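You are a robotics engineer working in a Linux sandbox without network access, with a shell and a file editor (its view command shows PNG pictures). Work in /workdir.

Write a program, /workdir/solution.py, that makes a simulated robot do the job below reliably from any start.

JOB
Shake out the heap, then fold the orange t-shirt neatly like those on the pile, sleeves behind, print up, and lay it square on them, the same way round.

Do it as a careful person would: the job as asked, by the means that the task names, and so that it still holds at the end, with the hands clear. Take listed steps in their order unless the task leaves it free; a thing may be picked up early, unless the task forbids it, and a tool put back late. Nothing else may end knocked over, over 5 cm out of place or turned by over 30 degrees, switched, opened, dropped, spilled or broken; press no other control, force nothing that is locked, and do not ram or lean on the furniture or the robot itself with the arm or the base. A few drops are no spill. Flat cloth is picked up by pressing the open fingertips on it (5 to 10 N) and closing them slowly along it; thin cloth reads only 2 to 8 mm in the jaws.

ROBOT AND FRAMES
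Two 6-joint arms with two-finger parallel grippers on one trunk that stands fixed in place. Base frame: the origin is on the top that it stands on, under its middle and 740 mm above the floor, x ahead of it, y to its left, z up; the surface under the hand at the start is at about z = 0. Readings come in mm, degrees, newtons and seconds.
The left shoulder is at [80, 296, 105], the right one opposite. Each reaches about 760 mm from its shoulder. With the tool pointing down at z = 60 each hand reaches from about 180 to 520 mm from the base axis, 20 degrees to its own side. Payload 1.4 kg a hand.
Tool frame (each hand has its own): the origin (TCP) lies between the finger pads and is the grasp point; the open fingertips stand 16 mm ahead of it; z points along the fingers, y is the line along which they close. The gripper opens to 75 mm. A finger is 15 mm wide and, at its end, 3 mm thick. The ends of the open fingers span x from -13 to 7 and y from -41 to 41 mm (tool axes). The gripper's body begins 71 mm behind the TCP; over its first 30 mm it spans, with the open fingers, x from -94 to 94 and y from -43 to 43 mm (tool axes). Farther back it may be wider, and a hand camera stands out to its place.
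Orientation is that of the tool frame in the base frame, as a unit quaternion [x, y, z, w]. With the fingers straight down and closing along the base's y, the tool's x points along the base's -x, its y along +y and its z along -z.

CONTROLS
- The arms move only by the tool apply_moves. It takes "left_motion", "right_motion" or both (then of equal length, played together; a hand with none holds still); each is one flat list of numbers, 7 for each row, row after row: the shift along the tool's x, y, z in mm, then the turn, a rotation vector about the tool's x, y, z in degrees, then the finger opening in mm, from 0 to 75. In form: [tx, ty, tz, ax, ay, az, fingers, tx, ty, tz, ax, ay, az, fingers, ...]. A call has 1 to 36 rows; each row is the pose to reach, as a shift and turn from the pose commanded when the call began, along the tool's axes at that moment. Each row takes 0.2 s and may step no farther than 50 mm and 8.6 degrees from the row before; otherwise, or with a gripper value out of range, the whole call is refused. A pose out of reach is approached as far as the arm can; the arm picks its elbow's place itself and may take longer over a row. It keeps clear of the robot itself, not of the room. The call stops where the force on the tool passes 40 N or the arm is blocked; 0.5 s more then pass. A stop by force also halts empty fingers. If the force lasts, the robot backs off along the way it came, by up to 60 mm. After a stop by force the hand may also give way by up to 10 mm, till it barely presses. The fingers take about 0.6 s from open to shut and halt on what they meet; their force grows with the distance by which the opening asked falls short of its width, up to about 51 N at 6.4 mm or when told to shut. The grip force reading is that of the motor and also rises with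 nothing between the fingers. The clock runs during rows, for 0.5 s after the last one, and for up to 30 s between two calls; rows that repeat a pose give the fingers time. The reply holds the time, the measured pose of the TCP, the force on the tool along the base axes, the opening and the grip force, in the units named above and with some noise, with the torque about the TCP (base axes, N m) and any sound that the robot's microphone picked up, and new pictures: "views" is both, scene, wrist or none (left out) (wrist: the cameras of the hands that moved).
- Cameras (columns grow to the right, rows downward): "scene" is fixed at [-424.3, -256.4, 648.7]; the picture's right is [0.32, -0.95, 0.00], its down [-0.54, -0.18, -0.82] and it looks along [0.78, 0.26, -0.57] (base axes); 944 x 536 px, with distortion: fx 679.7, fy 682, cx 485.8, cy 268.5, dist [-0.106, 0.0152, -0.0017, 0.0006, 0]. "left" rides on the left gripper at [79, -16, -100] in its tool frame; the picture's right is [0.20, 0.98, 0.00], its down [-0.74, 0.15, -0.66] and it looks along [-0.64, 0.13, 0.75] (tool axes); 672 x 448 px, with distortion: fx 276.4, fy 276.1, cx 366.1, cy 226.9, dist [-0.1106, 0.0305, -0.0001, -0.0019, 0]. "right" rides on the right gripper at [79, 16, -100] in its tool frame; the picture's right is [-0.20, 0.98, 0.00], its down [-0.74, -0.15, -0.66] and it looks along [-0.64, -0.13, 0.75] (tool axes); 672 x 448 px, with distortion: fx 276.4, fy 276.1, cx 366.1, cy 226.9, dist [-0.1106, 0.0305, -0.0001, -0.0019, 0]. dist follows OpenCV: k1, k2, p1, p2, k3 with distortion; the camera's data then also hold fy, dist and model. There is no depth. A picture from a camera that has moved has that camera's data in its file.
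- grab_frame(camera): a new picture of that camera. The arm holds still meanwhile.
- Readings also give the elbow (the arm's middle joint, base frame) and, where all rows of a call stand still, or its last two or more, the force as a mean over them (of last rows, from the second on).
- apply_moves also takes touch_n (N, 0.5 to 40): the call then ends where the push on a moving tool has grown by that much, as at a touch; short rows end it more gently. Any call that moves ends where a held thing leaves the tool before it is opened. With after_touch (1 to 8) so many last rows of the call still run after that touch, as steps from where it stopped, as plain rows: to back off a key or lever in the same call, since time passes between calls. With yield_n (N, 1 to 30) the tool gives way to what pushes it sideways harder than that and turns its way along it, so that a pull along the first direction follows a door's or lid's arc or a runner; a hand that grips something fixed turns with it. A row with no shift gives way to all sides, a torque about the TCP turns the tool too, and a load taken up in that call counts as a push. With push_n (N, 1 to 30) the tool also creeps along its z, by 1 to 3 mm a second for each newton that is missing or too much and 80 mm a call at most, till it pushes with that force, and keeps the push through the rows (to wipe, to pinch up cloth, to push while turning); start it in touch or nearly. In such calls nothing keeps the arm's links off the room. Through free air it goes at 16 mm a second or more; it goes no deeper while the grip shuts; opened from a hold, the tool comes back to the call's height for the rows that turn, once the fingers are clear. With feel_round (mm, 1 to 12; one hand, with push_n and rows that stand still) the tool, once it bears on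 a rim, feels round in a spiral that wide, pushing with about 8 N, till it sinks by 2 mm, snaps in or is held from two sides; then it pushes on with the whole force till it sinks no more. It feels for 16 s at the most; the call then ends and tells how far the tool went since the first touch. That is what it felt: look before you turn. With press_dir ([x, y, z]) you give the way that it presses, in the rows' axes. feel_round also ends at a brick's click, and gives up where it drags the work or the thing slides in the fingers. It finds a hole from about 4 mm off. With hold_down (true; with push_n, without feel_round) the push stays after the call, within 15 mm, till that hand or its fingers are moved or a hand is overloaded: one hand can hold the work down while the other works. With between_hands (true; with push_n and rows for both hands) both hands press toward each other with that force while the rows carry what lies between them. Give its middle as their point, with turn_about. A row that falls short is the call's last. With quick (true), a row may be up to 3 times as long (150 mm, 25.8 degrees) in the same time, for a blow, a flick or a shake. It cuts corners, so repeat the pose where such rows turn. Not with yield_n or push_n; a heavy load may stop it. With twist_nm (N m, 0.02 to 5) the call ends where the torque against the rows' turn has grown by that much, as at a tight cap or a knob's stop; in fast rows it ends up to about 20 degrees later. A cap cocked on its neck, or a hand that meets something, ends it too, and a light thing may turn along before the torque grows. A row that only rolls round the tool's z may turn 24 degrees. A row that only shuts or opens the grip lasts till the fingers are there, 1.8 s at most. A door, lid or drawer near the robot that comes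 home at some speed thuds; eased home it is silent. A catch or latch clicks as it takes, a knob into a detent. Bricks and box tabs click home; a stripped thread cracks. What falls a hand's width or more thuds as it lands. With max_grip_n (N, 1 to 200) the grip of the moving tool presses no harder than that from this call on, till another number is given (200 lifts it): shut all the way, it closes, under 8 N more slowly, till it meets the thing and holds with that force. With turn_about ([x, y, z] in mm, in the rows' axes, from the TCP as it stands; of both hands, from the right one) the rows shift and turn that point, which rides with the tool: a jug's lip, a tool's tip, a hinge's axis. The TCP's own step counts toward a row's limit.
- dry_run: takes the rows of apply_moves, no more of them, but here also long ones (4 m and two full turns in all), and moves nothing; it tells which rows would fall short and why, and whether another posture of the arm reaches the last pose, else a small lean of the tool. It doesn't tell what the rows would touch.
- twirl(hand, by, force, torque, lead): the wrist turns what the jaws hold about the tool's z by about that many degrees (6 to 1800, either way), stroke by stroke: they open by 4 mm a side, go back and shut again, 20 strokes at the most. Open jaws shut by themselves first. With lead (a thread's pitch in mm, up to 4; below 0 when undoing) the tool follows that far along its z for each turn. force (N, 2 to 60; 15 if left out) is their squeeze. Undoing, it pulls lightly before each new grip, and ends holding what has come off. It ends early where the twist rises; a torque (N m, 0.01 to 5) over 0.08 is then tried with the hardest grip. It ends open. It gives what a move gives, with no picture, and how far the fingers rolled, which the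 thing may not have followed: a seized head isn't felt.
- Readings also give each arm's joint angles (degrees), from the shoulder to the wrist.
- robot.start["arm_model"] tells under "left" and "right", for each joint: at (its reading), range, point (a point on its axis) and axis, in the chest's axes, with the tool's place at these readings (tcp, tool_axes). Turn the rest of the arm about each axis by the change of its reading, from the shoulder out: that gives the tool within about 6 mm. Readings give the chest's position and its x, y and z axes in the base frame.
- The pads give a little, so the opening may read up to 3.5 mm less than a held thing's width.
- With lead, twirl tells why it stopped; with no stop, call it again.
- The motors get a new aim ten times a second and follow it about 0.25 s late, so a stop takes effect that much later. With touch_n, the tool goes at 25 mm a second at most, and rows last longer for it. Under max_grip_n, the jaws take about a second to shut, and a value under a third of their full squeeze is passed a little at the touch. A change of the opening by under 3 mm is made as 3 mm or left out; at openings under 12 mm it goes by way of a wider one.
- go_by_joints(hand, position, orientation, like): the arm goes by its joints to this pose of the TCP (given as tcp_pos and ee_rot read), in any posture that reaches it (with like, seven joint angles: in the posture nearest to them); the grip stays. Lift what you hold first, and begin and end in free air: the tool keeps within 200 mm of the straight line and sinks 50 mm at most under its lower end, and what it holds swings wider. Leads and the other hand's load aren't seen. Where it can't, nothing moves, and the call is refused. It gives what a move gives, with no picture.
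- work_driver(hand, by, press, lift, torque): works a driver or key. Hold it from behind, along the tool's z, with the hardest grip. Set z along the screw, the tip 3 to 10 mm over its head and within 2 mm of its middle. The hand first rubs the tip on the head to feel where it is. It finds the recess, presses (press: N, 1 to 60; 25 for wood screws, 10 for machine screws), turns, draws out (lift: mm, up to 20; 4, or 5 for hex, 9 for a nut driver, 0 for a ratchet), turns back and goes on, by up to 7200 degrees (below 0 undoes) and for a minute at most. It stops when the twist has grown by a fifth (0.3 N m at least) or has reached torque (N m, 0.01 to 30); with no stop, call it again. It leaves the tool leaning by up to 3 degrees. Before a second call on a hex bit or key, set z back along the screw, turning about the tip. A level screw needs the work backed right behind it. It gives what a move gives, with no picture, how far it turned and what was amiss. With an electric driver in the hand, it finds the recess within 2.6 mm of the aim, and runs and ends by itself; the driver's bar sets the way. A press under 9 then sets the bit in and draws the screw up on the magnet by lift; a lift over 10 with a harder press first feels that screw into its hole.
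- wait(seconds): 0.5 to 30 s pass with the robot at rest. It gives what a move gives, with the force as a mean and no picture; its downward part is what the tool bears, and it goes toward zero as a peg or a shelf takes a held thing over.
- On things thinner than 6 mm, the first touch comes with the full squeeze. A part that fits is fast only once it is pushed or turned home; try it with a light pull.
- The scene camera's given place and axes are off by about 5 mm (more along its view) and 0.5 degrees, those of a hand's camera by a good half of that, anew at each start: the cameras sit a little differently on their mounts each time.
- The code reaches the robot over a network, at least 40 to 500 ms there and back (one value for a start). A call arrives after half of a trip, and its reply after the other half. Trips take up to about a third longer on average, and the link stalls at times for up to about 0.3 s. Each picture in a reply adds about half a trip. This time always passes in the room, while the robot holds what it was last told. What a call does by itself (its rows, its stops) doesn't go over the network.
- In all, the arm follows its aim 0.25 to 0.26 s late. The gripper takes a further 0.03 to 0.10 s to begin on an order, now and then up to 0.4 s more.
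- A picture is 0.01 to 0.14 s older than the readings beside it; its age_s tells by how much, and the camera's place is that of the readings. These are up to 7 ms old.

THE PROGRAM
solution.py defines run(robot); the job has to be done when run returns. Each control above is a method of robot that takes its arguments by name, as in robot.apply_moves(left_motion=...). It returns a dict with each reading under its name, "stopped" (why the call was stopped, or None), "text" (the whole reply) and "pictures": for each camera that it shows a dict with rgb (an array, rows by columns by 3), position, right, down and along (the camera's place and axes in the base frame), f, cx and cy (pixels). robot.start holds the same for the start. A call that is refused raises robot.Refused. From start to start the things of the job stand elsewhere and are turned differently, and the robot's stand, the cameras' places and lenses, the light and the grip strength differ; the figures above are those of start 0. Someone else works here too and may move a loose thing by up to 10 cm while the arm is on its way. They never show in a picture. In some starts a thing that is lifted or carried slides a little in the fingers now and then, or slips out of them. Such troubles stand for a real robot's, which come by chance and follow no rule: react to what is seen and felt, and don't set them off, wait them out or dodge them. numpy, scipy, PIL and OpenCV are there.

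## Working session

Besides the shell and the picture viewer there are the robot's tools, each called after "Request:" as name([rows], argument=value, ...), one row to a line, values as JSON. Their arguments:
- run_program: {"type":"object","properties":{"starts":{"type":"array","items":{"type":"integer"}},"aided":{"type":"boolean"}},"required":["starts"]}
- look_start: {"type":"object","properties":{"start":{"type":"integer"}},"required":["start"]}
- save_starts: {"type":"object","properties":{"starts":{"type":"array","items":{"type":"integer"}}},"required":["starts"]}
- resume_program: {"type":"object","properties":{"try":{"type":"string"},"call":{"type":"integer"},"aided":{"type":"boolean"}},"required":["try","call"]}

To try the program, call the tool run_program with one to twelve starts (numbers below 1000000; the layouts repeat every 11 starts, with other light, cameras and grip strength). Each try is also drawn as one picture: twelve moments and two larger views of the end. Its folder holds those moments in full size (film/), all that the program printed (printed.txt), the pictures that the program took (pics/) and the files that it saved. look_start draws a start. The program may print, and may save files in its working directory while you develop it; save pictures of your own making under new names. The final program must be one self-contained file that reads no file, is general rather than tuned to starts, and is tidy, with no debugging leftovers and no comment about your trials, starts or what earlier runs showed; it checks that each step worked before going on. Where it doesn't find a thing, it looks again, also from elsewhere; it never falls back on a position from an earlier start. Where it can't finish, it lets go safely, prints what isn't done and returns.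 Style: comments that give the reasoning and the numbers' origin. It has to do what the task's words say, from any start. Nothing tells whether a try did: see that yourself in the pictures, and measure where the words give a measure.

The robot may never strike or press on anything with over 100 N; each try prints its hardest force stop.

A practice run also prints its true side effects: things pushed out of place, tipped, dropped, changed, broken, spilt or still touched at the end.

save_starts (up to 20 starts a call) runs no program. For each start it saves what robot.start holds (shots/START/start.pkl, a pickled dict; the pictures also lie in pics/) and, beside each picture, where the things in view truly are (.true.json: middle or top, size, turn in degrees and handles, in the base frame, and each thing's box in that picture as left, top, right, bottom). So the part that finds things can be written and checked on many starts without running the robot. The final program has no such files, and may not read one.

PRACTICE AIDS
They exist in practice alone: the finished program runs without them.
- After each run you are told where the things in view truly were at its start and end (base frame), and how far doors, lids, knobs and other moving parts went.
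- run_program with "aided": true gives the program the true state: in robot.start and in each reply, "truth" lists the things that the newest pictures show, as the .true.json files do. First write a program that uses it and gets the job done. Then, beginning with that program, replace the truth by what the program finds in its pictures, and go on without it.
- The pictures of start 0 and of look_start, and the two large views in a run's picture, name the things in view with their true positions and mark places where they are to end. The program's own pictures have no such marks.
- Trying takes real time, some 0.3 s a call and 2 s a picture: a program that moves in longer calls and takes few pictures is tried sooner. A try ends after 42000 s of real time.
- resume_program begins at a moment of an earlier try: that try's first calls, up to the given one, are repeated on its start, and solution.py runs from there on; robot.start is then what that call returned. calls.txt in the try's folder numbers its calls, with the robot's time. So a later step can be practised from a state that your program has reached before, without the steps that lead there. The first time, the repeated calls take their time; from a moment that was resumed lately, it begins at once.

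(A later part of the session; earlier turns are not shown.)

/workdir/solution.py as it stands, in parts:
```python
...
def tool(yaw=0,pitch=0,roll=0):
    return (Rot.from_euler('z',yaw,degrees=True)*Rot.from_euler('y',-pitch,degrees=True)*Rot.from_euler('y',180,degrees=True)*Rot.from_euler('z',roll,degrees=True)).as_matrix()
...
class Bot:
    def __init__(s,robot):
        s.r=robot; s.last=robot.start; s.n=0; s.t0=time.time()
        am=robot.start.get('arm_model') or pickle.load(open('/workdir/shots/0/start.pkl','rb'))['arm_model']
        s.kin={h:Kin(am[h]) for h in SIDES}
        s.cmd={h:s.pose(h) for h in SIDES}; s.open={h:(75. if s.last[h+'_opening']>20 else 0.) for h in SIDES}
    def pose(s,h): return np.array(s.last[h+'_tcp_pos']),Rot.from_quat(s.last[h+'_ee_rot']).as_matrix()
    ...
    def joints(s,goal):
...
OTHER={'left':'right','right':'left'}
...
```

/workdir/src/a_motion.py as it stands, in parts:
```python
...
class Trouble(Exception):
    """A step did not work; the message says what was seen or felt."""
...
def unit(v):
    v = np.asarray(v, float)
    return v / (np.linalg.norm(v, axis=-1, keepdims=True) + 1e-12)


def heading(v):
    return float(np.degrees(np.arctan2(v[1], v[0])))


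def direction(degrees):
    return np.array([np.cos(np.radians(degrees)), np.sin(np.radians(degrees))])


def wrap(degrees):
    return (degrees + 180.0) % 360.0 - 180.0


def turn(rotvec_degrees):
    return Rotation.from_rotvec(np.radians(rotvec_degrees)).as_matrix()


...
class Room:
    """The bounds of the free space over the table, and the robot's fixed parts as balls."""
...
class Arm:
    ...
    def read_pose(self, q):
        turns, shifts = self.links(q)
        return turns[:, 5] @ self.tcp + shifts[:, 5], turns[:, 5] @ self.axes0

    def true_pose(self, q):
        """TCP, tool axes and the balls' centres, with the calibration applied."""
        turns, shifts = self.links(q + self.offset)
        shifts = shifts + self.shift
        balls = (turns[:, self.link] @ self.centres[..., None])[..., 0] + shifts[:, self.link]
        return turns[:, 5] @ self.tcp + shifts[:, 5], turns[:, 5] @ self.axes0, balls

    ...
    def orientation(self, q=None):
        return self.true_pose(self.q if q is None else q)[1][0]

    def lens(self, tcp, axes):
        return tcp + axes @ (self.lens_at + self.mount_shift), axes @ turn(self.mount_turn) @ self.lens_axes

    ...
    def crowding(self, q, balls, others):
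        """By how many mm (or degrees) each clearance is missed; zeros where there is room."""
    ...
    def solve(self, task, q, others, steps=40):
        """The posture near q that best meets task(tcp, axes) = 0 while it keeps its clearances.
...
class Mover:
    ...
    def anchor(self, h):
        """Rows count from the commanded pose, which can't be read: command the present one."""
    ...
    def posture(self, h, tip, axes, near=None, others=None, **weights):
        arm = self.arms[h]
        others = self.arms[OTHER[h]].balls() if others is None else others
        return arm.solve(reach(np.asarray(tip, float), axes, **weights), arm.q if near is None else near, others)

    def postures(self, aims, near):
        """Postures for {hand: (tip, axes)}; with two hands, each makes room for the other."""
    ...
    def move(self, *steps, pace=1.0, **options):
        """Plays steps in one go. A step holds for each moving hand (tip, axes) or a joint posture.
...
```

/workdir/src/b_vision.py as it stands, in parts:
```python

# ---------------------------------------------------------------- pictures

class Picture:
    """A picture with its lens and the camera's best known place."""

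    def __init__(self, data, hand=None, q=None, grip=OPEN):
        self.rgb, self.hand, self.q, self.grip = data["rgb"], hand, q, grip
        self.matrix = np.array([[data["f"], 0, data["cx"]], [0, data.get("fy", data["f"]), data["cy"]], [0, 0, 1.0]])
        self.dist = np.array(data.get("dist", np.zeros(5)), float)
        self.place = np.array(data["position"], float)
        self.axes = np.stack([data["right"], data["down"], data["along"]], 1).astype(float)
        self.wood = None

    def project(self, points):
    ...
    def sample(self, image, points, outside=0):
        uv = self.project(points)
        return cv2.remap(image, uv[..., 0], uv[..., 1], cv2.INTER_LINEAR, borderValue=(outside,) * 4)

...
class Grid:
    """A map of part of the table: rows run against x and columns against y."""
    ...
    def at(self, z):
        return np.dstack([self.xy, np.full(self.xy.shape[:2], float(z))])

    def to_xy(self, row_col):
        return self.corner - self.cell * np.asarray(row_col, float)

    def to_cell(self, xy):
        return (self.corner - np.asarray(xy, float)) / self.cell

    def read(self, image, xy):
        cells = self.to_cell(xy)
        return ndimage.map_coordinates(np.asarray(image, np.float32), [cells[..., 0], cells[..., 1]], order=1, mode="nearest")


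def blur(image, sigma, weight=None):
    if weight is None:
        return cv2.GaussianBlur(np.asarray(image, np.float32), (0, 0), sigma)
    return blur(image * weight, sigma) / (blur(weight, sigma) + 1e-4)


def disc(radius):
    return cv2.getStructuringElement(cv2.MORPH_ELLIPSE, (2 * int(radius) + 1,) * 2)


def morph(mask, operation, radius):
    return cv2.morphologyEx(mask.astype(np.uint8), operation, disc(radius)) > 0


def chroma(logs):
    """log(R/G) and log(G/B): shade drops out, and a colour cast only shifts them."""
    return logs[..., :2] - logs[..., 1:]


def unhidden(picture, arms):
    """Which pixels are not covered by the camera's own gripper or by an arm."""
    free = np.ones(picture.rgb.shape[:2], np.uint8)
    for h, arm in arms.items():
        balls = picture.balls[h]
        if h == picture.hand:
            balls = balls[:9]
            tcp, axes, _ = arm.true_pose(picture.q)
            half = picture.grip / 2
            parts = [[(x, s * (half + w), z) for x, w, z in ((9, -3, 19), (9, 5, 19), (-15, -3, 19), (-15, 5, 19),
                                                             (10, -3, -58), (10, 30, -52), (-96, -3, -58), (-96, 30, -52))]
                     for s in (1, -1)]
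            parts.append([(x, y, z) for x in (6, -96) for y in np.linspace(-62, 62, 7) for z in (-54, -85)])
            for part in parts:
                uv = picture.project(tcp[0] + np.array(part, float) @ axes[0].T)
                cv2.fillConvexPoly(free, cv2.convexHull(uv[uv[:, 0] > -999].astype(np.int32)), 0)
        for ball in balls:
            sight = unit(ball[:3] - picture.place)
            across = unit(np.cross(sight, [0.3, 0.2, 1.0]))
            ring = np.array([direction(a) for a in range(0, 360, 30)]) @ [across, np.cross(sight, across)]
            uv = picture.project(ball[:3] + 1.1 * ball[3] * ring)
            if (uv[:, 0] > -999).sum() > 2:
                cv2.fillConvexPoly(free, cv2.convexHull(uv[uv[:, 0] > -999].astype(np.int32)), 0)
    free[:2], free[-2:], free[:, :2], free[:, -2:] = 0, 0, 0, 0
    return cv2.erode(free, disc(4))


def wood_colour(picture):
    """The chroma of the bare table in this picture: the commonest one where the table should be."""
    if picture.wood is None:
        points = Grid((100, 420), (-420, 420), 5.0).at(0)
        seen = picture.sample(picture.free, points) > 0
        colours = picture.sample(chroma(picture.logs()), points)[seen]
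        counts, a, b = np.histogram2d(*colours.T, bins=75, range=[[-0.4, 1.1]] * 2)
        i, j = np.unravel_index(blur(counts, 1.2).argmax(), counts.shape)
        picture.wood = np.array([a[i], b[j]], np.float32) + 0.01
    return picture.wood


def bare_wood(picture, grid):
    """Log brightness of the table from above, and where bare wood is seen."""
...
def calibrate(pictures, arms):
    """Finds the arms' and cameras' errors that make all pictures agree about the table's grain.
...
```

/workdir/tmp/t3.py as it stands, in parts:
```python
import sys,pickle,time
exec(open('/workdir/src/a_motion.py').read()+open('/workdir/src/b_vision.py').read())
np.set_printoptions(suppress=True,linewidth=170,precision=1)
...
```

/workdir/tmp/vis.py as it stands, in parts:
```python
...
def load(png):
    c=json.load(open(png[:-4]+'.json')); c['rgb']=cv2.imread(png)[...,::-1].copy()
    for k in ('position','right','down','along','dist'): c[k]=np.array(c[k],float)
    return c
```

View /workdir/tmp/a.png

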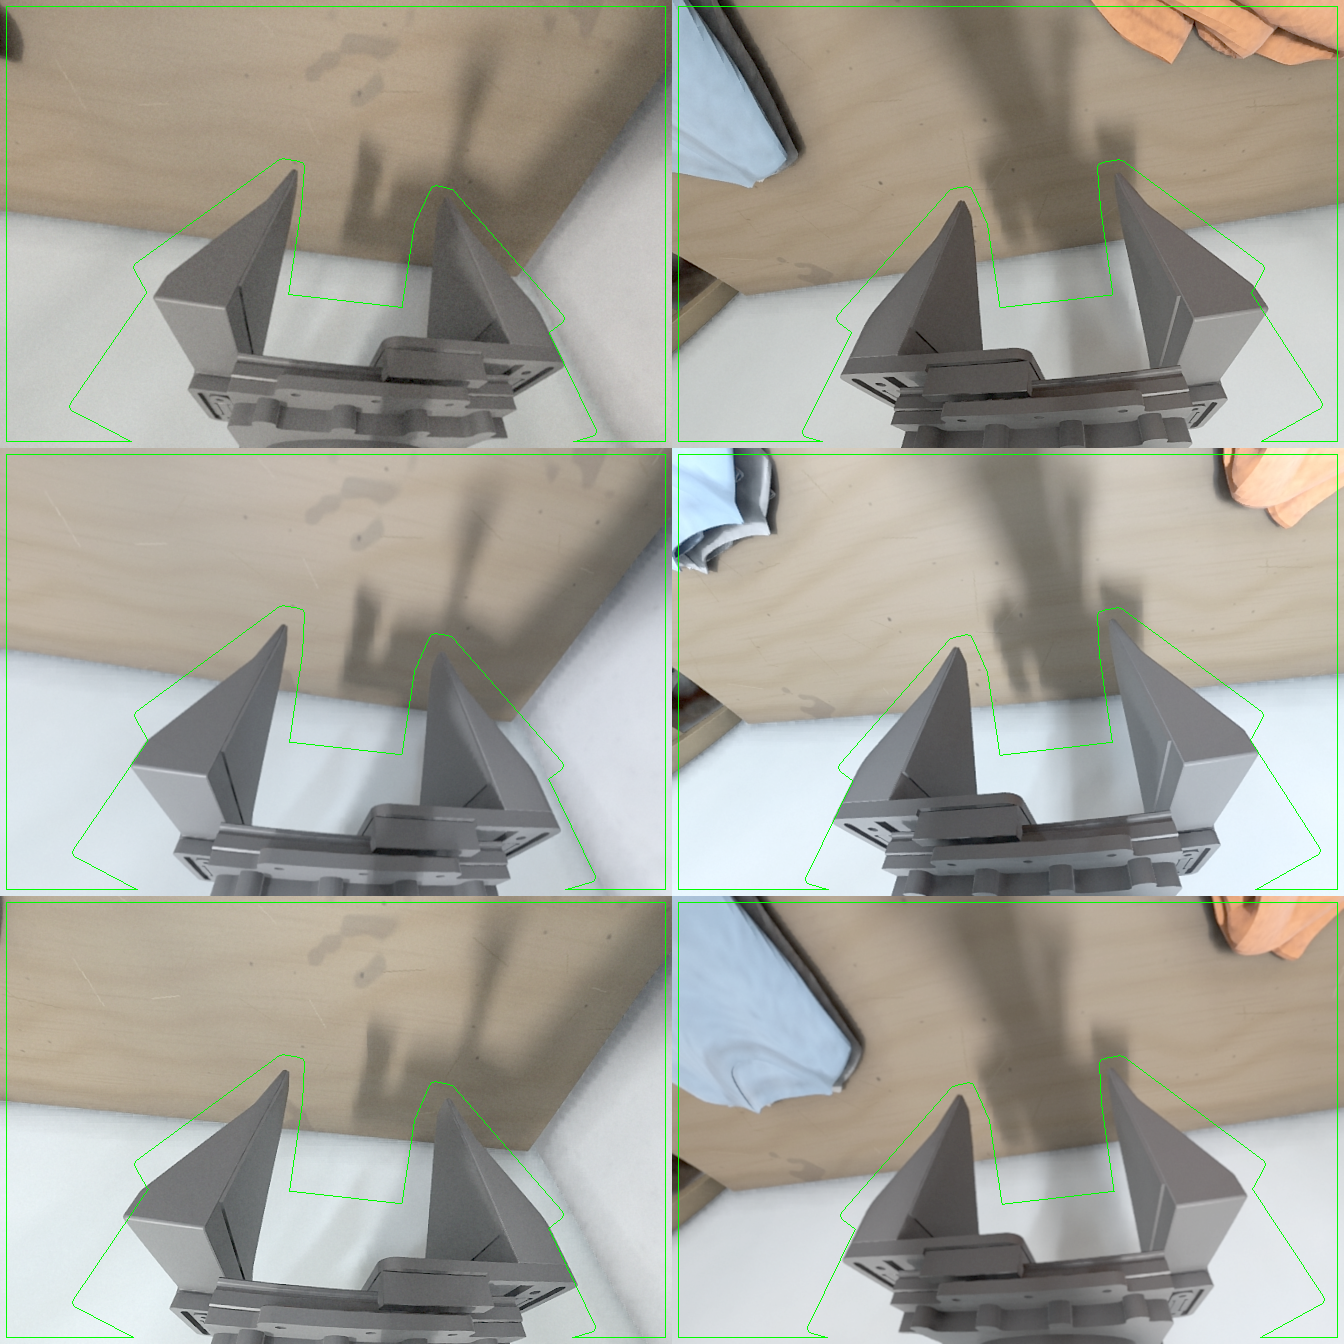

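```bash
cd /workdir; python3 - <<'EOF'
s=open('src/b_vision.py').read()
a=s.index('def unhidden('); b=s.index('def wood_colour(')
s=s[:a]+'''# The open gripper as the left hand's camera sees it, in focal lengths from the picture's centre.
# The right camera sees its mirror image.
OWN_GRIPPER = np.array([[-0.28, -0.21], [-0.88, 0.27], [-0.70, 0.58], [-0.52, 0.85], [0.52, 0.85], [0.77, 0.54],
                        [0.50, 0.11], [0.28, -0.11], [0.22, 0.41], [0.05, 0.41], [0.0, 0.48], [-0.42, 0.47]])


def unhidden(picture, balls):
    """Which pixels are not covered by the camera's own gripper or by the given balls."""
    free = np.ones(picture.rgb.shape[:2], np.uint8)
    if picture.hand:
        outline = OWN_GRIPPER * [SIDE[picture.hand], 1] * picture.matrix[0, 0] + picture.matrix[:2, 2]
        cv2.fillPoly(free, [outline.astype(np.int32)], 0)
        free = cv2.erode(free, disc(8))
    for ball in balls:
        sight = unit(ball[:3] - picture.place)
        across = unit(np.cross(sight, [0.3, 0.2, 1.0]))
        ring = np.array([direction(a) for a in range(0, 360, 30)]) @ [across, np.cross(sight, across)]
        uv = picture.project(ball[:3] + 1.1 * ball[3] * ring)
        if (uv[:, 0] > -999).sum() > 2:
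            cv2.fillConvexPoly(free, cv2.convexHull(uv[uv[:, 0] > -999].astype(np.int32)), 0)
    free[:2], free[-2:], free[:, :2], free[:, -2:] = 0, 0, 0, 0
    return cv2.erode(free, disc(4))


'''+s[b:]
s=s.replace('''    def __init__(self, data, hand=None, q=None, grip=OPEN):
        self.rgb, self.hand, self.q, self.grip = data["rgb"], hand, q, grip''','''    def __init__(self, data, hand=None, q=None):
        self.rgb, self.hand, self.q = data["rgb"], hand, q''').replace("        self.wood = None\n","        self.free, self.wood = None, None\n")
open('src/b_vision.py','w').write(s)
EOF
cat > src/c_look.py <<'EOF'


# ---------------------------------------------------------------- the shirt from above

TABLE = Grid((-40, 470), (-480, 480), 2.0)


def biggest(mask):
    labels, count = ndimage.label(mask)
    return labels == 1 + np.bincount(labels.ravel())[1:].argmax() if count else mask


class Sight:
    """The shirt's outline on the table, put together from several pictures."""

    def __init__(self, pictures, room, z=3.0, grid=TABLE):
        self.grid, self.pictures, points = grid, pictures, grid.at(z)
        x, y = grid.xy[..., 0], grid.xy[..., 1]
        orange, weights = [], []
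        for p in pictures:
            logs = p.sample(p.logs(), points)
            tint = blur(chroma(logs), 0.7) - wood_colour(p)
            # The cloth is redder than the wood by 0.35 in log(R/G); the robot is greyer than the wood.
            grey = morph(tint.sum(-1) < -0.22, cv2.MORPH_OPEN, 2)
            known = (p.sample(p.free, points) > 0) & ~morph(grey, cv2.MORPH_DILATE, 1)
            orange.append(np.where(known, tint[..., 0] / 0.35, np.nan))
            weights.append(known * (p.place[2] / np.linalg.norm(points - p.place, axis=-1)) ** 4)
        self.known = np.sum(weights, 0) > 0
        # Raised cloth hides table behind it, so a spot is cloth only if no camera sees wood there.
        score = np.fmin.reduce(orange)
        nearest = ndimage.distance_transform_edt(~self.known, return_distances=False, return_indices=True)
        on_table = (x < room.far + 5) & (y < room.left + 15) & (y > room.right - 15)
        cloth = morph((score[tuple(nearest)] > 0.5) & on_table, cv2.MORPH_OPEN, 1)
        self.mask = ndimage.binary_fill_holes(biggest(morph(cloth, cv2.MORPH_CLOSE, 2)))
        self.pale = self.mask & self.known & ~cloth
        self.area = self.mask.sum() * grid.cell ** 2
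        if self.area < 4000:
            raise Trouble("the orange shirt is not to be seen on the table")
        self.centre = grid.xy[self.mask].mean(0)
        contour = max(cv2.findContours(self.mask.astype(np.uint8), cv2.RETR_EXTERNAL, cv2.CHAIN_APPROX_NONE)[0], key=len)
        self.outline = grid.to_xy(contour[:, 0, ::-1])
        self.unseen = 1 - self.known[contour[:, 0, 1], contour[:, 0, 0]].mean()
        self.depth = grid.cell * (ndimage.distance_transform_edt(self.mask) - ndimage.distance_transform_edt(~self.mask))

    def inward(self, point, radius=35.0):
        """The way into the cloth from a point on its outline."""
        near = self.mask & (np.linalg.norm(self.grid.xy - point, axis=-1) < radius)
        return unit(self.grid.xy[near].mean(0) - point) if near.any() else unit(self.centre - point)

    def ends(self):
        """The two points of the outline that lie farthest apart, the one to the left first."""
        some = self.outline[::2]
        i, j = np.unravel_index(np.linalg.norm(some[:, None] - some, axis=-1).argmax(), (len(some),) * 2)
        return (some[i], some[j]) if some[i][1] > some[j][1] else (some[j], some[i])


def measure_room(pictures, room):
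    """Sets the room's bounds where the bare wood ends."""
    grid = Grid((100, 560), (-820, 820), 4.0)
    wood = np.any([morph(bare_wood(p, grid)[1], cv2.MORPH_OPEN, 2) for p in pictures], 0)
    wood = biggest(morph(wood, cv2.MORPH_CLOSE, 2))
    x, y = (np.where(wood, grid.xy[..., i], np.nan) for i in (0, 1))
    columns, rows = wood.sum(0) > 20, wood.sum(1) > 60
    room.far = float(np.percentile(np.nanmax(x[:, columns], 0), 60))
    room.left = float(np.percentile(np.nanmax(y[rows], 1), 70))
    room.right = float(np.percentile(np.nanmin(y[rows], 1), 30))
EOF
cat > src/d_hands.py <<'EOF'


# ---------------------------------------------------------------- handling cloth

# Joint postures; the arms mirror each other, so one list does for both.
SURVEY = np.array([7.0, -20, 97, 85, 46, 102])      # camera 440 mm over the table's middle, looking down
PARKED = np.array([-2.0, -30, 100, 84, 90, 0])      # out of the other arm's way


class Hands(Mover):
    """Looks at cloth, pinches it, and carries it."""

    def picture(self, camera, data=None):
        data = data or self.grab(camera)
        hand = camera if camera in HANDS else None
        p = Picture(data, hand, self.joints(hand) if hand else None)
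        if hand:
            tcp, axes, _ = self.arms[hand].true_pose(p.q)
            p.place, p.axes = self.arms[hand].lens(tcp[0], axes[0])
        balls = [self.arms[h].balls(self.joints(h))[:9 if h == hand else None] for h in HANDS]
        p.free = unhidden(p, np.vstack(balls + [self.room.fixed]))
        return p

    def grab(self, camera):
        reply = self.robot.grab_frame(camera=camera)
        self.reply = {**self.reply, **reply}
        return reply["pictures"][camera]

    def go(self, *steps, **options):
        """A move that is to run to its end."""
        why = self.move(*steps, **options)
        if why:
            raise Trouble("a move was cut short: " + why)

    def settle(self, **step):
        """A last step that stands still, so that the pictures are of a camera at rest."""
        return {**step, "rows": 2}

    def natural(self, h, xy, z, roll=0.0):
        """An easy pose at this place: facing away from the arm's base, and leaning more the higher it is."""
        yaw = heading(np.asarray(xy) - self.arms[h].base)
        return xyz(xy, z), tool(yaw, np.interp(z, [80, 380, 540], [0, 55, 85])) @ turn([0, 0, roll])

    def survey(self, z=3.0):
        self.go({h: SURVEY for h in HANDS} | {"grip": OPEN}, {"hold": HANDS, "rows": 2})
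        return Sight([self.picture(h) for h in HANDS], self.room, z)

    def pinch_posture(self, h, spot, closing, others, z=0.0):
        """The best posture for fingertips at `spot` that close along the heading `closing`, and its cost."""
        arm, options = self.arms[h], []
        yaw = heading(spot - arm.base)
        for flip in (0, 180):
            roll = wrap(closing + 90 + flip - yaw)
            if abs(roll) < 135:
                seed = np.array([-SIDE[h] * yaw, 5, 115, 60, 90, np.clip(SIDE[h] * roll, -110, 110)])
                options.append(self.posture(h, xyz(spot, z), tool(yaw + roll), seed, others, firm=(1.5, 0.2, 0.4))[:2])
        return min(options, key=lambda option: option[1] + 0.002 * option[0][5] ** 2)

    def pinch_postures(self, grasps):
        """Postures for {hand: (spot, closing)} together, and their summed cost."""
        q, cost = dict.fromkeys(HANDS, PARKED), {}
        for slack in (0,) if len(grasps) == 1 else (1000, 15, 0):
            for h, (spot, closing) in grasps.items():
                others = self.arms[OTHER[h]].balls(q[OTHER[h]]) - [0, 0, 0, slack]
                q[h], cost[h] = self.pinch_posture(h, spot, closing, others)
        return q, sum(cost.values())

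    def raised(self, h, z, q=None):
        """The hand's pose with its fingertips at another height."""
        arm = self.arms[h]
        return xyz(arm.tip(q), z), arm.orientation(q)

    def pinch(self, grasps, opening=40.0, hover=60.0, press=8.0):
        """Presses the open fingertips on the cloth and closes them. The arm gives about 1 mm a newton."""
        q, _ = self.pinch_postures(grasps)
        above = self.postures({h: self.raised(h, hover, q[h]) for h in grasps}, q)
        self.go({**above, "grip": {h: opening for h in grasps}},
                {**{h: self.raised(h, 14, q[h]) for h in grasps}, "pace": 0.6},
                {**{h: self.raised(h, -4, q[h]) for h in grasps}, "rows": 2})
        level = {h: self.arms[h].tip(self.joints(h))[2] for h in grasps}
        self.go({h: self.raised(h, level[h] - press, q[h]) for h in grasps},
                {**{h: self.raised(h, level[h] - press - 1, q[h]) for h in grasps}, "grip": 0.0, "rows": 7},
                {**{h: self.raised(h, level[h] - press, q[h]) for h in grasps}, "rows": 2})
        return level

    def holds(self, h):
        """Empty jaws read 0, and one doubled layer reads 2 mm."""
        return self.reply[h + "_opening"] > 0.7

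    def check_hold(self, hands):
        for h in hands:
            if not self.holds(h):
                raise Trouble("the %s hand holds no cloth" % h)

    def release(self, hands, opening=30.0, away=(0, 0), height=70.0):
        tips = {h: self.arms[h].tip() for h in hands}
        self.go({**{h: self.raised(h, tips[h][2] + 2) for h in hands}, "grip": opening, "rows": 3},
                {**{h: (xyz(tips[h][:2] + away, tips[h][2] + height), self.arms[h].orientation()) for h in hands}, "pace": 0.7})

    def shake(self, hands, times=2, drop=100.0):
        top = {h: self.arms[h].q for h in hands}
        low = self.postures({h: self.raised(h, self.arms[h].tip()[2] - drop) for h in hands},
                            {h: self.arms[h].q for h in HANDS})
        self.go(*[{h: low[h] for h in hands}, top] * times, {**top, "rows": 2}, quick=True)

    def trail(self, h, x=255.0):
        """Lets the shirt hang from one hand, shakes it, and trails it out along the table."""
        side, here = SIDE[h], self.arms[h].tip()[:2]
        self.go({h: self.natural(h, here, 130)}, {h: self.natural(h, (here + [x, 0]) / 2, 350)},
                {h: self.natural(h, (x, -side * 80), 520)})
        self.check_hold([h])
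        self.shake([h])
        self.check_hold([h])
        self.go({h: self.natural(h, (x, -side * 190), 430)}, {h: self.natural(h, (x, side * 30), 170)},
                {h: self.natural(h, (x, side * 215), 20)})
        self.check_hold([h])
        self.release([h])

    def abreast(self, x, half, z, middle=0.0):
        return {h: self.natural(h, (x, middle + SIDE[h] * half), z) for h in HANDS}

    def gap(self):
        """The distance between the two hands' fingertips, as measured."""
        return float(np.linalg.norm(np.subtract(*[self.arms[h].tip(self.joints(h)) for h in HANDS])))

    def spread(self, toward=1, height=370.0, widest=440.0):
        """Holds the shirt up taut between both hands, shakes it, and lays it down along x."""
        half = max(self.gap() / 2 - 15, 95)
        self.go({h: self.raised(h, 60) for h in HANDS}, self.abreast(240, half, height))
        self.check_hold(HANDS)
        self.shake(HANDS, 1)
        self.move(self.abreast(240, widest / 2, height), touch_n=4.0)
        half = self.gap() / 2 - 4
        self.go(self.abreast(240, half, height))
        self.shake(HANDS)
        self.check_hold(HANDS)
        near, far = 105.0, self.room.far - 45
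        start, end = (near, far) if toward > 0 else (far, near + 10)
        self.go(self.abreast(start, half, 330), {**self.abreast(start + 0.55 * (end - start), half, 130), "pace": 0.8},
                {**self.abreast(end, half, 12), "pace": 0.7})
        self.check_hold(HANDS)
        self.release(HANDS)
        return 2 * half
EOF
mkdir -p dev/state; cat > dev/harness.py <<'EOF'


# ================================================================ development harness
import os, pickle, time, traceback, re
START = int(re.search(r'start(\d+)', os.getcwd()).group(1)) if re.search(r'start(\d+)', os.getcwd()) else -1
T0 = time.time()
np.set_printoptions(suppress=True, linewidth=170, precision=1)
def log(*a):
    with open('log.txt', 'a') as f: print(*a, file=f)
class Spy:
    def __init__(s, robot): s.r, s.start, s.Refused, s.n, s.truth = robot, robot.start, robot.Refused, 0, None
    def __getattr__(s, name):
        def call(**kw):
            r = getattr(s.r, name)(**kw); s.n += 1
            if name != 'grab_frame':
                rows = max([len(kw.get(h + '_motion', ())) // 7 for h in HANDS])
                log('#%d %s %d rows t=%.1f wall=%.0f %s' % (s.n, name[:5], rows, r.get('time', -1), time.time() - T0, r.get('stopped') or ''),
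                    *['| %s %s F%s o%.1f g%.0f' % (h[0], np.round(r[h + '_tcp_pos']), np.round(r[h + '_ft_force']), r[h + '_opening'], r[h + '_grip_force']) for h in HANDS if h + '_motion' in kw],
                    *[k for k in r if ' hand ' in k or 'sound' in k or 'heard' in k])
            for t in r.get('truth') or []:
                if 'orange' in t['name']:
                    s.truth = t
                    log('#%d   truth' % s.n, {k: t[k] for k in t if k in ('own_corners', 'neck', 'lies_open', 'top_z', 'size', 'yaw')})
            return r
        return call
def mosaic(sight):
    pts = sight.grid.at(3); acc = 0; ws = 1e-6
    for p in sight.pictures:
        w = (p.sample(p.free, pts) > 0) * (p.place[2] / np.linalg.norm(pts - p.place, axis=-1)) ** 12
        acc = acc + w[..., None] * p.sample(p.rgb, pts); ws = ws + w
    return np.ascontiguousarray((acc / ws[..., None]).astype(np.uint8)[..., ::-1])
COUNT = [0]
def show(sight, tag, marks=(), lines=(), spy=None):
    COUNT[0] += 1
    big = Sight.__new__(Sight); big.grid = Grid((0, 470), (-330, 330), 1.0); big.pictures = sight.pictures
    im = mosaic(big); px = lambda p: tuple(int(round(v)) for v in big.grid.to_cell(np.asarray(p)[:2])[::-1])
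    for p in sight.outline[::4]: cv2.circle(im, px(p), 0, (0, 255, 0))
    for m in marks: cv2.circle(im, px(m), 5, (255, 0, 0), 2)
    for l in lines: cv2.polylines(im, [np.array([px(p) for p in l])], True, (255, 255, 0), 1)
    if spy and spy.truth and 'own_corners' in spy.truth:
        for n, c in zip(('h', 'h', 's', 's', 'n'), spy.truth['own_corners'] + [spy.truth['neck']]):
            cv2.putText(im, n, np.add(px(c), (-4, 4)), 0, .5, (255, 255, 255), 1)
    cv2.imwrite('v%02d_%s.jpg' % (COUNT[0], tag), im)
    with open('v%02d.pkl' % COUNT[0], 'wb') as f:
        pickle.dump([dict(p.__dict__, rgb=cv2.imencode('.png', p.rgb)[1], free=cv2.imencode('.png', p.free)[1]) for p in sight.pictures], f)
    log('  view', COUNT[0], tag, 'call', spy.n if spy else '', 'area %.0f unseen %.2f pale %d' % (sight.area, sight.unseen, sight.pale.sum() * 4))
def save_state(w):
    with open('/workdir/dev/state/%d.pkl' % START, 'wb') as f:
        pickle.dump((w.room.__dict__, {h: {k: v for k, v in w.arms[h].__dict__.items() if k != 'room'} for h in HANDS}), f)
def resume(cls, spy):
    w = cls.__new__(cls); w.robot, w.reply, w.room = spy, spy.start, Room()
    room, arms = pickle.load(open('/workdir/dev/state/%d.pkl' % START, 'rb')); w.room.__dict__.update(room); w.arms = {}
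    for h in HANDS:
        a = w.arms[h] = Arm.__new__(Arm); a.__dict__.update(arms[h]); a.room = w.room
    for h in HANDS:
        w.anchor(h); w.arms[h].grip = OPEN if w.reply[h + '_opening'] > 15 else 0.0
    return w
def run(robot):
    try: experiment(Spy(robot))
    except Exception:
        log(traceback.format_exc()); print(traceback.format_exc()[-300:])
EOF
cat > dev/e4.py <<'EOF'
def corner_grasp(sight, p, inset=20):
    v = sight.inward(p); return p + inset * v, heading(v) + 90
def experiment(spy):
    w = Hands(spy)
    pics = [w.picture(c, spy.start['pictures'][c]) for c in ('left', 'right', 'scene')]
    for q in ([22, -8, 92, 84, 90, -60], [-5, -10, 100, 60, 90, 50], SURVEY):
        w.go({h: np.array(q, float) for h in HANDS}, {'hold': HANDS, 'rows': 2})
        pics += [w.picture(h) for h in HANDS]
    pics.append(w.picture('scene'))
    n = calibrate(pics, w.arms); measure_room(pics, w.room)
    log('calib', n, [(w.arms[h].offset, w.arms[h].shift) for h in HANDS], w.room.far, w.room.left, w.room.right)
    save_state(w)
    s = Sight(pics[-3:-1], w.room, 10)
    mode = START % 2
    h = 'right' if s.centre[1] < 0 else 'left'
    if mode == 0: g = (s.centre, 90.)
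    else:
        p = s.ends()[1 if h == 'right' else 0]; g = corner_grasp(s, p)
    show(s, 'heap', [g[0]], spy=spy)
    log('level', w.pinch({h: g}, hover=90)); w.trail(h)
    s = w.survey(); h = OTHER[h]
    g = corner_grasp(s, s.ends()[HANDS.index(h)]); show(s, 'trail1', [g[0]], spy=spy)
    log('level', w.pinch({h: g})); w.trail(h)
    s = w.survey()
    gs = {h: corner_grasp(s, p) for h, p in zip(HANDS, s.ends())}; show(s, 'trail2', [g[0] for g in gs.values()], spy=spy)
    log('level', w.pinch(gs)); log('span', w.spread())
    s = w.survey()
    a, b = s.ends(); n = unit([(b - a)[1], -(b - a)[0]]); c = s.outline[np.abs((s.outline - a) @ n).argmax()]
    e = a if np.linalg.norm(a - c) > np.linalg.norm(b - c) else b
    gs = {h: corner_grasp(s, p) for h, p in zip(HANDS, sorted([c, e], key=lambda p: -p[1]))}; show(s, 'spread1', [g[0] for g in gs.values()], spy=spy)
    log('level', w.pinch(gs)); log('span', w.spread())
    s = w.survey(); show(s, 'spread2', spy=spy)
EOF
cat > dev/mk.sh <<'EOF'
#!/bin/bash
# mk.sh experiment-file [extra src files]
cd /workdir
( echo 'import os; os.environ["OPENBLAS_NUM_THREADS"]="1"; os.environ["OMP_NUM_THREADS"]="1"'; cat src/[a-d]_*.py ${@:2} dev/harness.py $1 ) > solution.py; python3 -m py_compile solution.py && wc -l solution.py
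EOF
chmod +x dev/mk.sh; dev/mk.sh dev/e4.py
cat > tmp/fake.py <<'EOF'
# a kinematic stand-in for the robot, to catch programming errors and to look at planned paths
import pickle,numpy as np
from scipy.spatial.transform import Rotation as Rot
class Fake:
    class Refused(Exception): pass
    def __init__(s,ns,st=0):
        s.ns=ns; s.start=pickle.load(open(f'/workdir/shots/{st}/start.pkl','rb')); s.r=dict(s.start); s.r.pop('truth',None)
        s.arms={h:ns['Arm'](h,s.start,ns['Room']()) for h in ns['HANDS']}; s.q={h:a.zero.copy() for h,a in s.arms.items()}
        s.cmd={h:a.commanded for h,a in s.arms.items()}; s.t=0; s.worst=(1e9,)
    def ik(s,h,p,R):
        a=s.arms[h]; q=s.q[h].copy(); probe=np.vstack([np.zeros(6),.02*np.eye(6)])
        for _ in range(30):
            t,A=a.read_pose(q+probe); m=np.hstack([t-p,3*s.ns['turn_between'](R,A)])
            if np.abs(m[0]).max()<.05: break
            J=(m[1:]-m[0])/.02; d=np.linalg.solve(J@J.T+.01*np.eye(6),-J@m[0]); q=np.clip(q+d*min(1,15/np.abs(d).max()),a.limits[:,0]-2,a.limits[:,1]+2)
        if np.abs(m[0]).max()>3: print('  IK miss',h,m[0].round(1),q.round())
        s.q[h]=q
    def reply(s):
        for h,a in s.arms.items():
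            t,A=a.read_pose(s.q[h]); s.r[h+'_tcp_pos']=list(t[0]); s.r[h+'_ee_rot']=list(Rot.from_matrix(A[0]).as_quat()); s.r[h+'_joint angles']=list(np.insert(s.q[h],2,0))
        s.r['stopped']=None; s.r['time']=s.t; return dict(s.r)
    def go_by_joints(s,**k): return s.reply()
    def grab_frame(s,camera): return s.reply()
    def wait(s,seconds): return s.reply()
    def apply_moves(s,**k):
        T={h:np.reshape(k[h+'_motion'],(-1,7)) for h in s.arms if h+'_motion' in k}; n=len(next(iter(T.values()))); base=dict(s.cmd); lim=3 if k.get('quick') else 1
        for i in range(n):
            for h,t in T.items():
                p=base[h][0]+base[h][1]@t[i,:3]; R=base[h][1]@s.ns['turn'](t[i,3:6])
                if np.linalg.norm(p-s.cmd[h][0])>50*lim or np.linalg.norm(s.ns['turn_between'](s.cmd[h][1],R))>8.6*lim or not 0<=t[i,6]<=75: raise s.Refused('row %d %s'%(i,t[i]))
                s.cmd[h]=(p,R); s.ik(h,p,R); s.r[h+'_opening']=max(t[i,6],3)
            for h in T:
                a=s.arms[h]; a.room=s.room if hasattr(s,'room') else a.room; o=s.arms[s.ns['OTHER'][h]].balls(s.q[s.ns['OTHER'][h]])
                c=a.crowding(s.q[h][None],a.true_pose(s.q[h])[2],o)[0]
                if c.max()>6: print('  crowd',h,'row',i,'of',n,round(c.max()),'idx',c.argmax(),a.tip(s.q[h]).round())
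        s.t+=.2*n+.5; return s.reply()
EOF
cat > tmp/t4.py <<'EOF'
import os,time; os.chdir('/workdir/tmp'); ns={}
exec(open('/workdir/solution.py').read(),ns); globals().update(ns); from fake import Fake
open('log.txt','w'); f=Fake(ns); spy=Spy(f); w=Hands(spy); w.room.far=445; f.room=w.room; t=time.time()
for q in ([22, -8, 92, 84, 90, -60], [-5, -10, 100, 60, 90, 50], SURVEY):
    w.go({h: np.array(q, float) for h in HANDS}, {'hold': HANDS, 'rows': 2}); print(w.arms['left'].tip())
A=lambda *v: np.array(v,float)
def sv(): w.go({h: SURVEY for h in HANDS} | {"grip": OPEN}, {"hold": HANDS, "rows": 2})
w.pinch({'right':(A(185,-90),90.)},hover=90); w.trail('right'); sv(); print('a',time.time()-t)
w.pinch({'left':(A(255,60),0.)}); w.trail('left'); sv(); print('b',time.time()-t)
w.pinch({'left':(A(255,200),0.),'right':(A(255,-170),0.)}); w.spread(); sv(); print('c',time.time()-t)
w.pinch({'left':(A(385,190),-45.),'right':(A(170,-100),90.)}); w.spread(-1); sv(); print('d',time.time()-t)
print(open('log.txt').read())
EOF
python3 tmp/t4.py
```

```text
823 solution.py
  crowd left row 0 of 14 9 idx 9 [300. 244. 108.]
  crowd right row 0 of 14 10 idx 9 [ 299. -244.  112.]
[308.6 237.7 196.9]
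[385.9 297.  190. ]
[257.1 119.1 300.8]
a 0.8501040935516357
b 1.4351327419281006
c 2.538623571395874
d 3.8857789039611816
#1 go_by 0 rows t=0.0 wall=0 
#2 go_by 0 rows t=0.0 wall=0 
#3 apply 14 rows t=3.3 wall=0  | l [305. 242. 212.] F[-0.  1. -1.] o75.0 g0 | r [ 305. -242.  212.] F[ 0.  0. -0.] o75.0 g0
#4 apply 20 rows t=7.8 wall=0  | l [376. 294. 203.] F[-0.  1. -1.] o75.0 g0 | r [ 377. -294.  203.] F[ 0.  0. -0.] o75.0 g0
#5 apply 11 rows t=10.5 wall=0  | l [255. 128. 314.] F[-0.  1. -1.] o75.0 g0 | r [ 255. -129.  314.] F[ 0.  0. -0.] o75.0 g0
#6 apply 19 rows t=14.8 wall=0  | l [223. 306. 239.] F[-0.  1. -1.] o75.0 g0 | r [182. -90.  12.] F[ 0.  0. -0.] o40.0 g0
#7 apply 10 rows t=17.3 wall=0  | r [182. -90.   3.] F[ 0.  0. -0.] o3.0 g0
#8 apply 19 rows t=21.6 wall=1  | r [247.  66. 519.] F[ 0.  0. -0.] o3.0 g0
#9 apply 6 rows t=23.3 wall=1  | r [247.  66. 519.] F[ 0.  0. -0.] o3.0 g0
#10 apply 18 rows t=27.4 wall=1  | r [ 252. -216.   36.] F[ 0.  0. -0.] o3.0 g0
#11 apply 6 rows t=29.1 wall=1  | r [ 252. -216.  106.] F[ 0.  0. -0.] o30.0 g0
#12 apply 18 rows t=33.2 wall=1  | l [255. 128. 314.] F[-0.  1. -1.] o75.0 g0 | r [ 255. -129.  314.] F[ 0.  0. -0.] o75.0 g0
#13 apply 27 rows t=39.1 wall=1  | l [255.  63.  12.] F[-0.  1. -1.] o40.0 g0 | r [ 223. -306.  238.] F[ 0.  0. -0.] o75.0 g0
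#14 apply 10 rows t=41.6 wall=1  | l [255.  63.   4.] F[-0.  1. -1.] o3.0 g0
#15 apply 17 rows t=45.5 wall=1  | l [248. -66. 519.] F[-0.  1. -1.] o3.0 g0
#16 apply 6 rows t=47.2 wall=1  | l [248. -66. 519.] F[-0.  1. -1.] o3.0 g0
#17 apply 18 rows t=51.3 wall=1  | l [252. 216.  36.] F[-0.  1. -1.] o3.0 g0
#18 apply 6 rows t=53.0 wall=1  | l [252. 216. 106.] F[-0.  1. -1.] o30.0 g0
#19 apply 18 rows t=57.1 wall=1  | l [255. 128. 314.] F[-0.  1. -1.] o75.0 g0 | r [ 255. -129.  314.] F[ 0.  0. -0.] o75.0 g0
#20 apply 27 rows t=63.0 wall=2  | l [255. 203.  12.] F[-0.  1. -1.] o40.0 g0 | r [ 255. -173.   12.] F[ 0.  0. -0.] o40.0 g0
#21 apply 10 rows t=65.5 wall=2  | l [255. 203.   4.] F[-0.  1. -1.] o3.0 g0 | r [ 255. -173.    3.] F[ 0.  0. -0.] o3.0 g0
#22 apply 12 rows t=68.4 wall=2  | l [228. 179. 377.] F[-0.  1. -1.] o3.0 g0 | r [ 229. -179.  378.] F[ 0.  0. -0.] o3.0 g0
#23 apply 4 rows t=69.7 wall=2  | l [228. 179. 377.] F[-0.  1. -1.] o3.0 g0 | r [ 229. -179.  378.] F[ 0.  0. -0.] o3.0 g0
#24 apply 2 rows t=70.6 wall=2  | l [227. 226. 377.] F[-0.  1. -1.] o3.0 g0 | r [ 227. -226.  377.] F[ 0.  0. -0.] o3.0 g0
#25 apply 1 rows t=71.3 wall=2  | l [227. 222. 377.] F[-0.  1. -1.] o3.0 g0 | r [ 227. -222.  377.] F[ 0.  0. -0.] o3.0 g0
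#26 apply 6 rows t=73.0 wall=2  | l [227. 222. 377.] F[-0.  1. -1.] o3.0 g0 | r [ 227. -222.  377.] F[ 0.  0. -0.] o3.0 g0
#27 apply 21 rows t=77.7 wall=2  | l [388. 218.  23.] F[-0.  1. -1.] o3.0 g0 | r [ 388. -218.   23.] F[ 0.  0. -0.] o3.0 g0
#28 apply 6 rows t=79.4 wall=2  | l [388. 218.  93.] F[-0.  1. -1.] o30.0 g0 | r [ 388. -218.   93.] F[ 0.  0. -0.] o30.0 g0
#29 apply 18 rows t=83.5 wall=3  | l [255. 128. 314.] F[-0.  1. -1.] o75.0 g0 | r [ 255. -129.  314.] F[ 0.  0. -0.] o75.0 g0
#30 apply 34 rows t=90.8 wall=3  | l [383. 188.  12.] F[-0.  1. -1.] o40.0 g0 | r [ 167. -100.   12.] F[ 0.  0. -0.] o40.0 g0
#31 apply 10 rows t=93.3 wall=3  | l [383. 188.   4.] F[-0.  1. -1.] o3.0 g0 | r [ 167. -100.    3.] F[ 0.  0. -0.] o3.0 g0
#32 apply 18 rows t=97.4 wall=3  | l [228. 174. 377.] F[-0.  1. -1.] o3.0 g0 | r [ 229. -174.  378.] F[ 0.  0. -0.] o3.0 g0
#33 apply 4 rows t=98.7 wall=3  | l [228. 174. 377.] F[-0.  1. -1.] o3.0 g0 | r [ 229. -174.  378.] F[ 0.  0. -0.] o3.0 g0
#34 apply 2 rows t=99.6 wall=3  | l [227. 226. 377.] F[-0.  1. -1.] o3.0 g0 | r [ 227. -226.  377.] F[ 0.  0. -0.] o3.0 g0
#35 apply 1 rows t=100.3 wall=3  | l [227. 222. 377.] F[-0.  1. -1.] o3.0 g0 | r [ 227. -222.  377.] F[ 0.  0. -0.] o3.0 g0
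#36 apply 6 rows t=102.0 wall=3  | l [227. 222. 377.] F[-0.  1. -1.] o3.0 g0 | r [ 227. -222.  377.] F[ 0.  0. -0.] o3.0 g0
#37 apply 23 rows t=107.1 wall=4  | l [122. 210.  26.] F[-0.  1. -1.] o3.0 g0 | r [ 120. -208.   25.] F[ 0.  0. -0.] o3.0 g0
#38 apply 9 rows t=109.4 wall=4  | l [118. 211.  97.] F[-0.  1. -1.] o30.0 g0 | r [ 116. -210.   97.] F[ 0.  0. -0.] o30.0 g0
#39 apply 25 rows t=114.9 wall=4  | l [255. 128. 314.] F[-0.  1. -1.] o75.0 g0 | r [ 255. -129.  314.] F[ 0.  0. -0.] o75.0 g0
```

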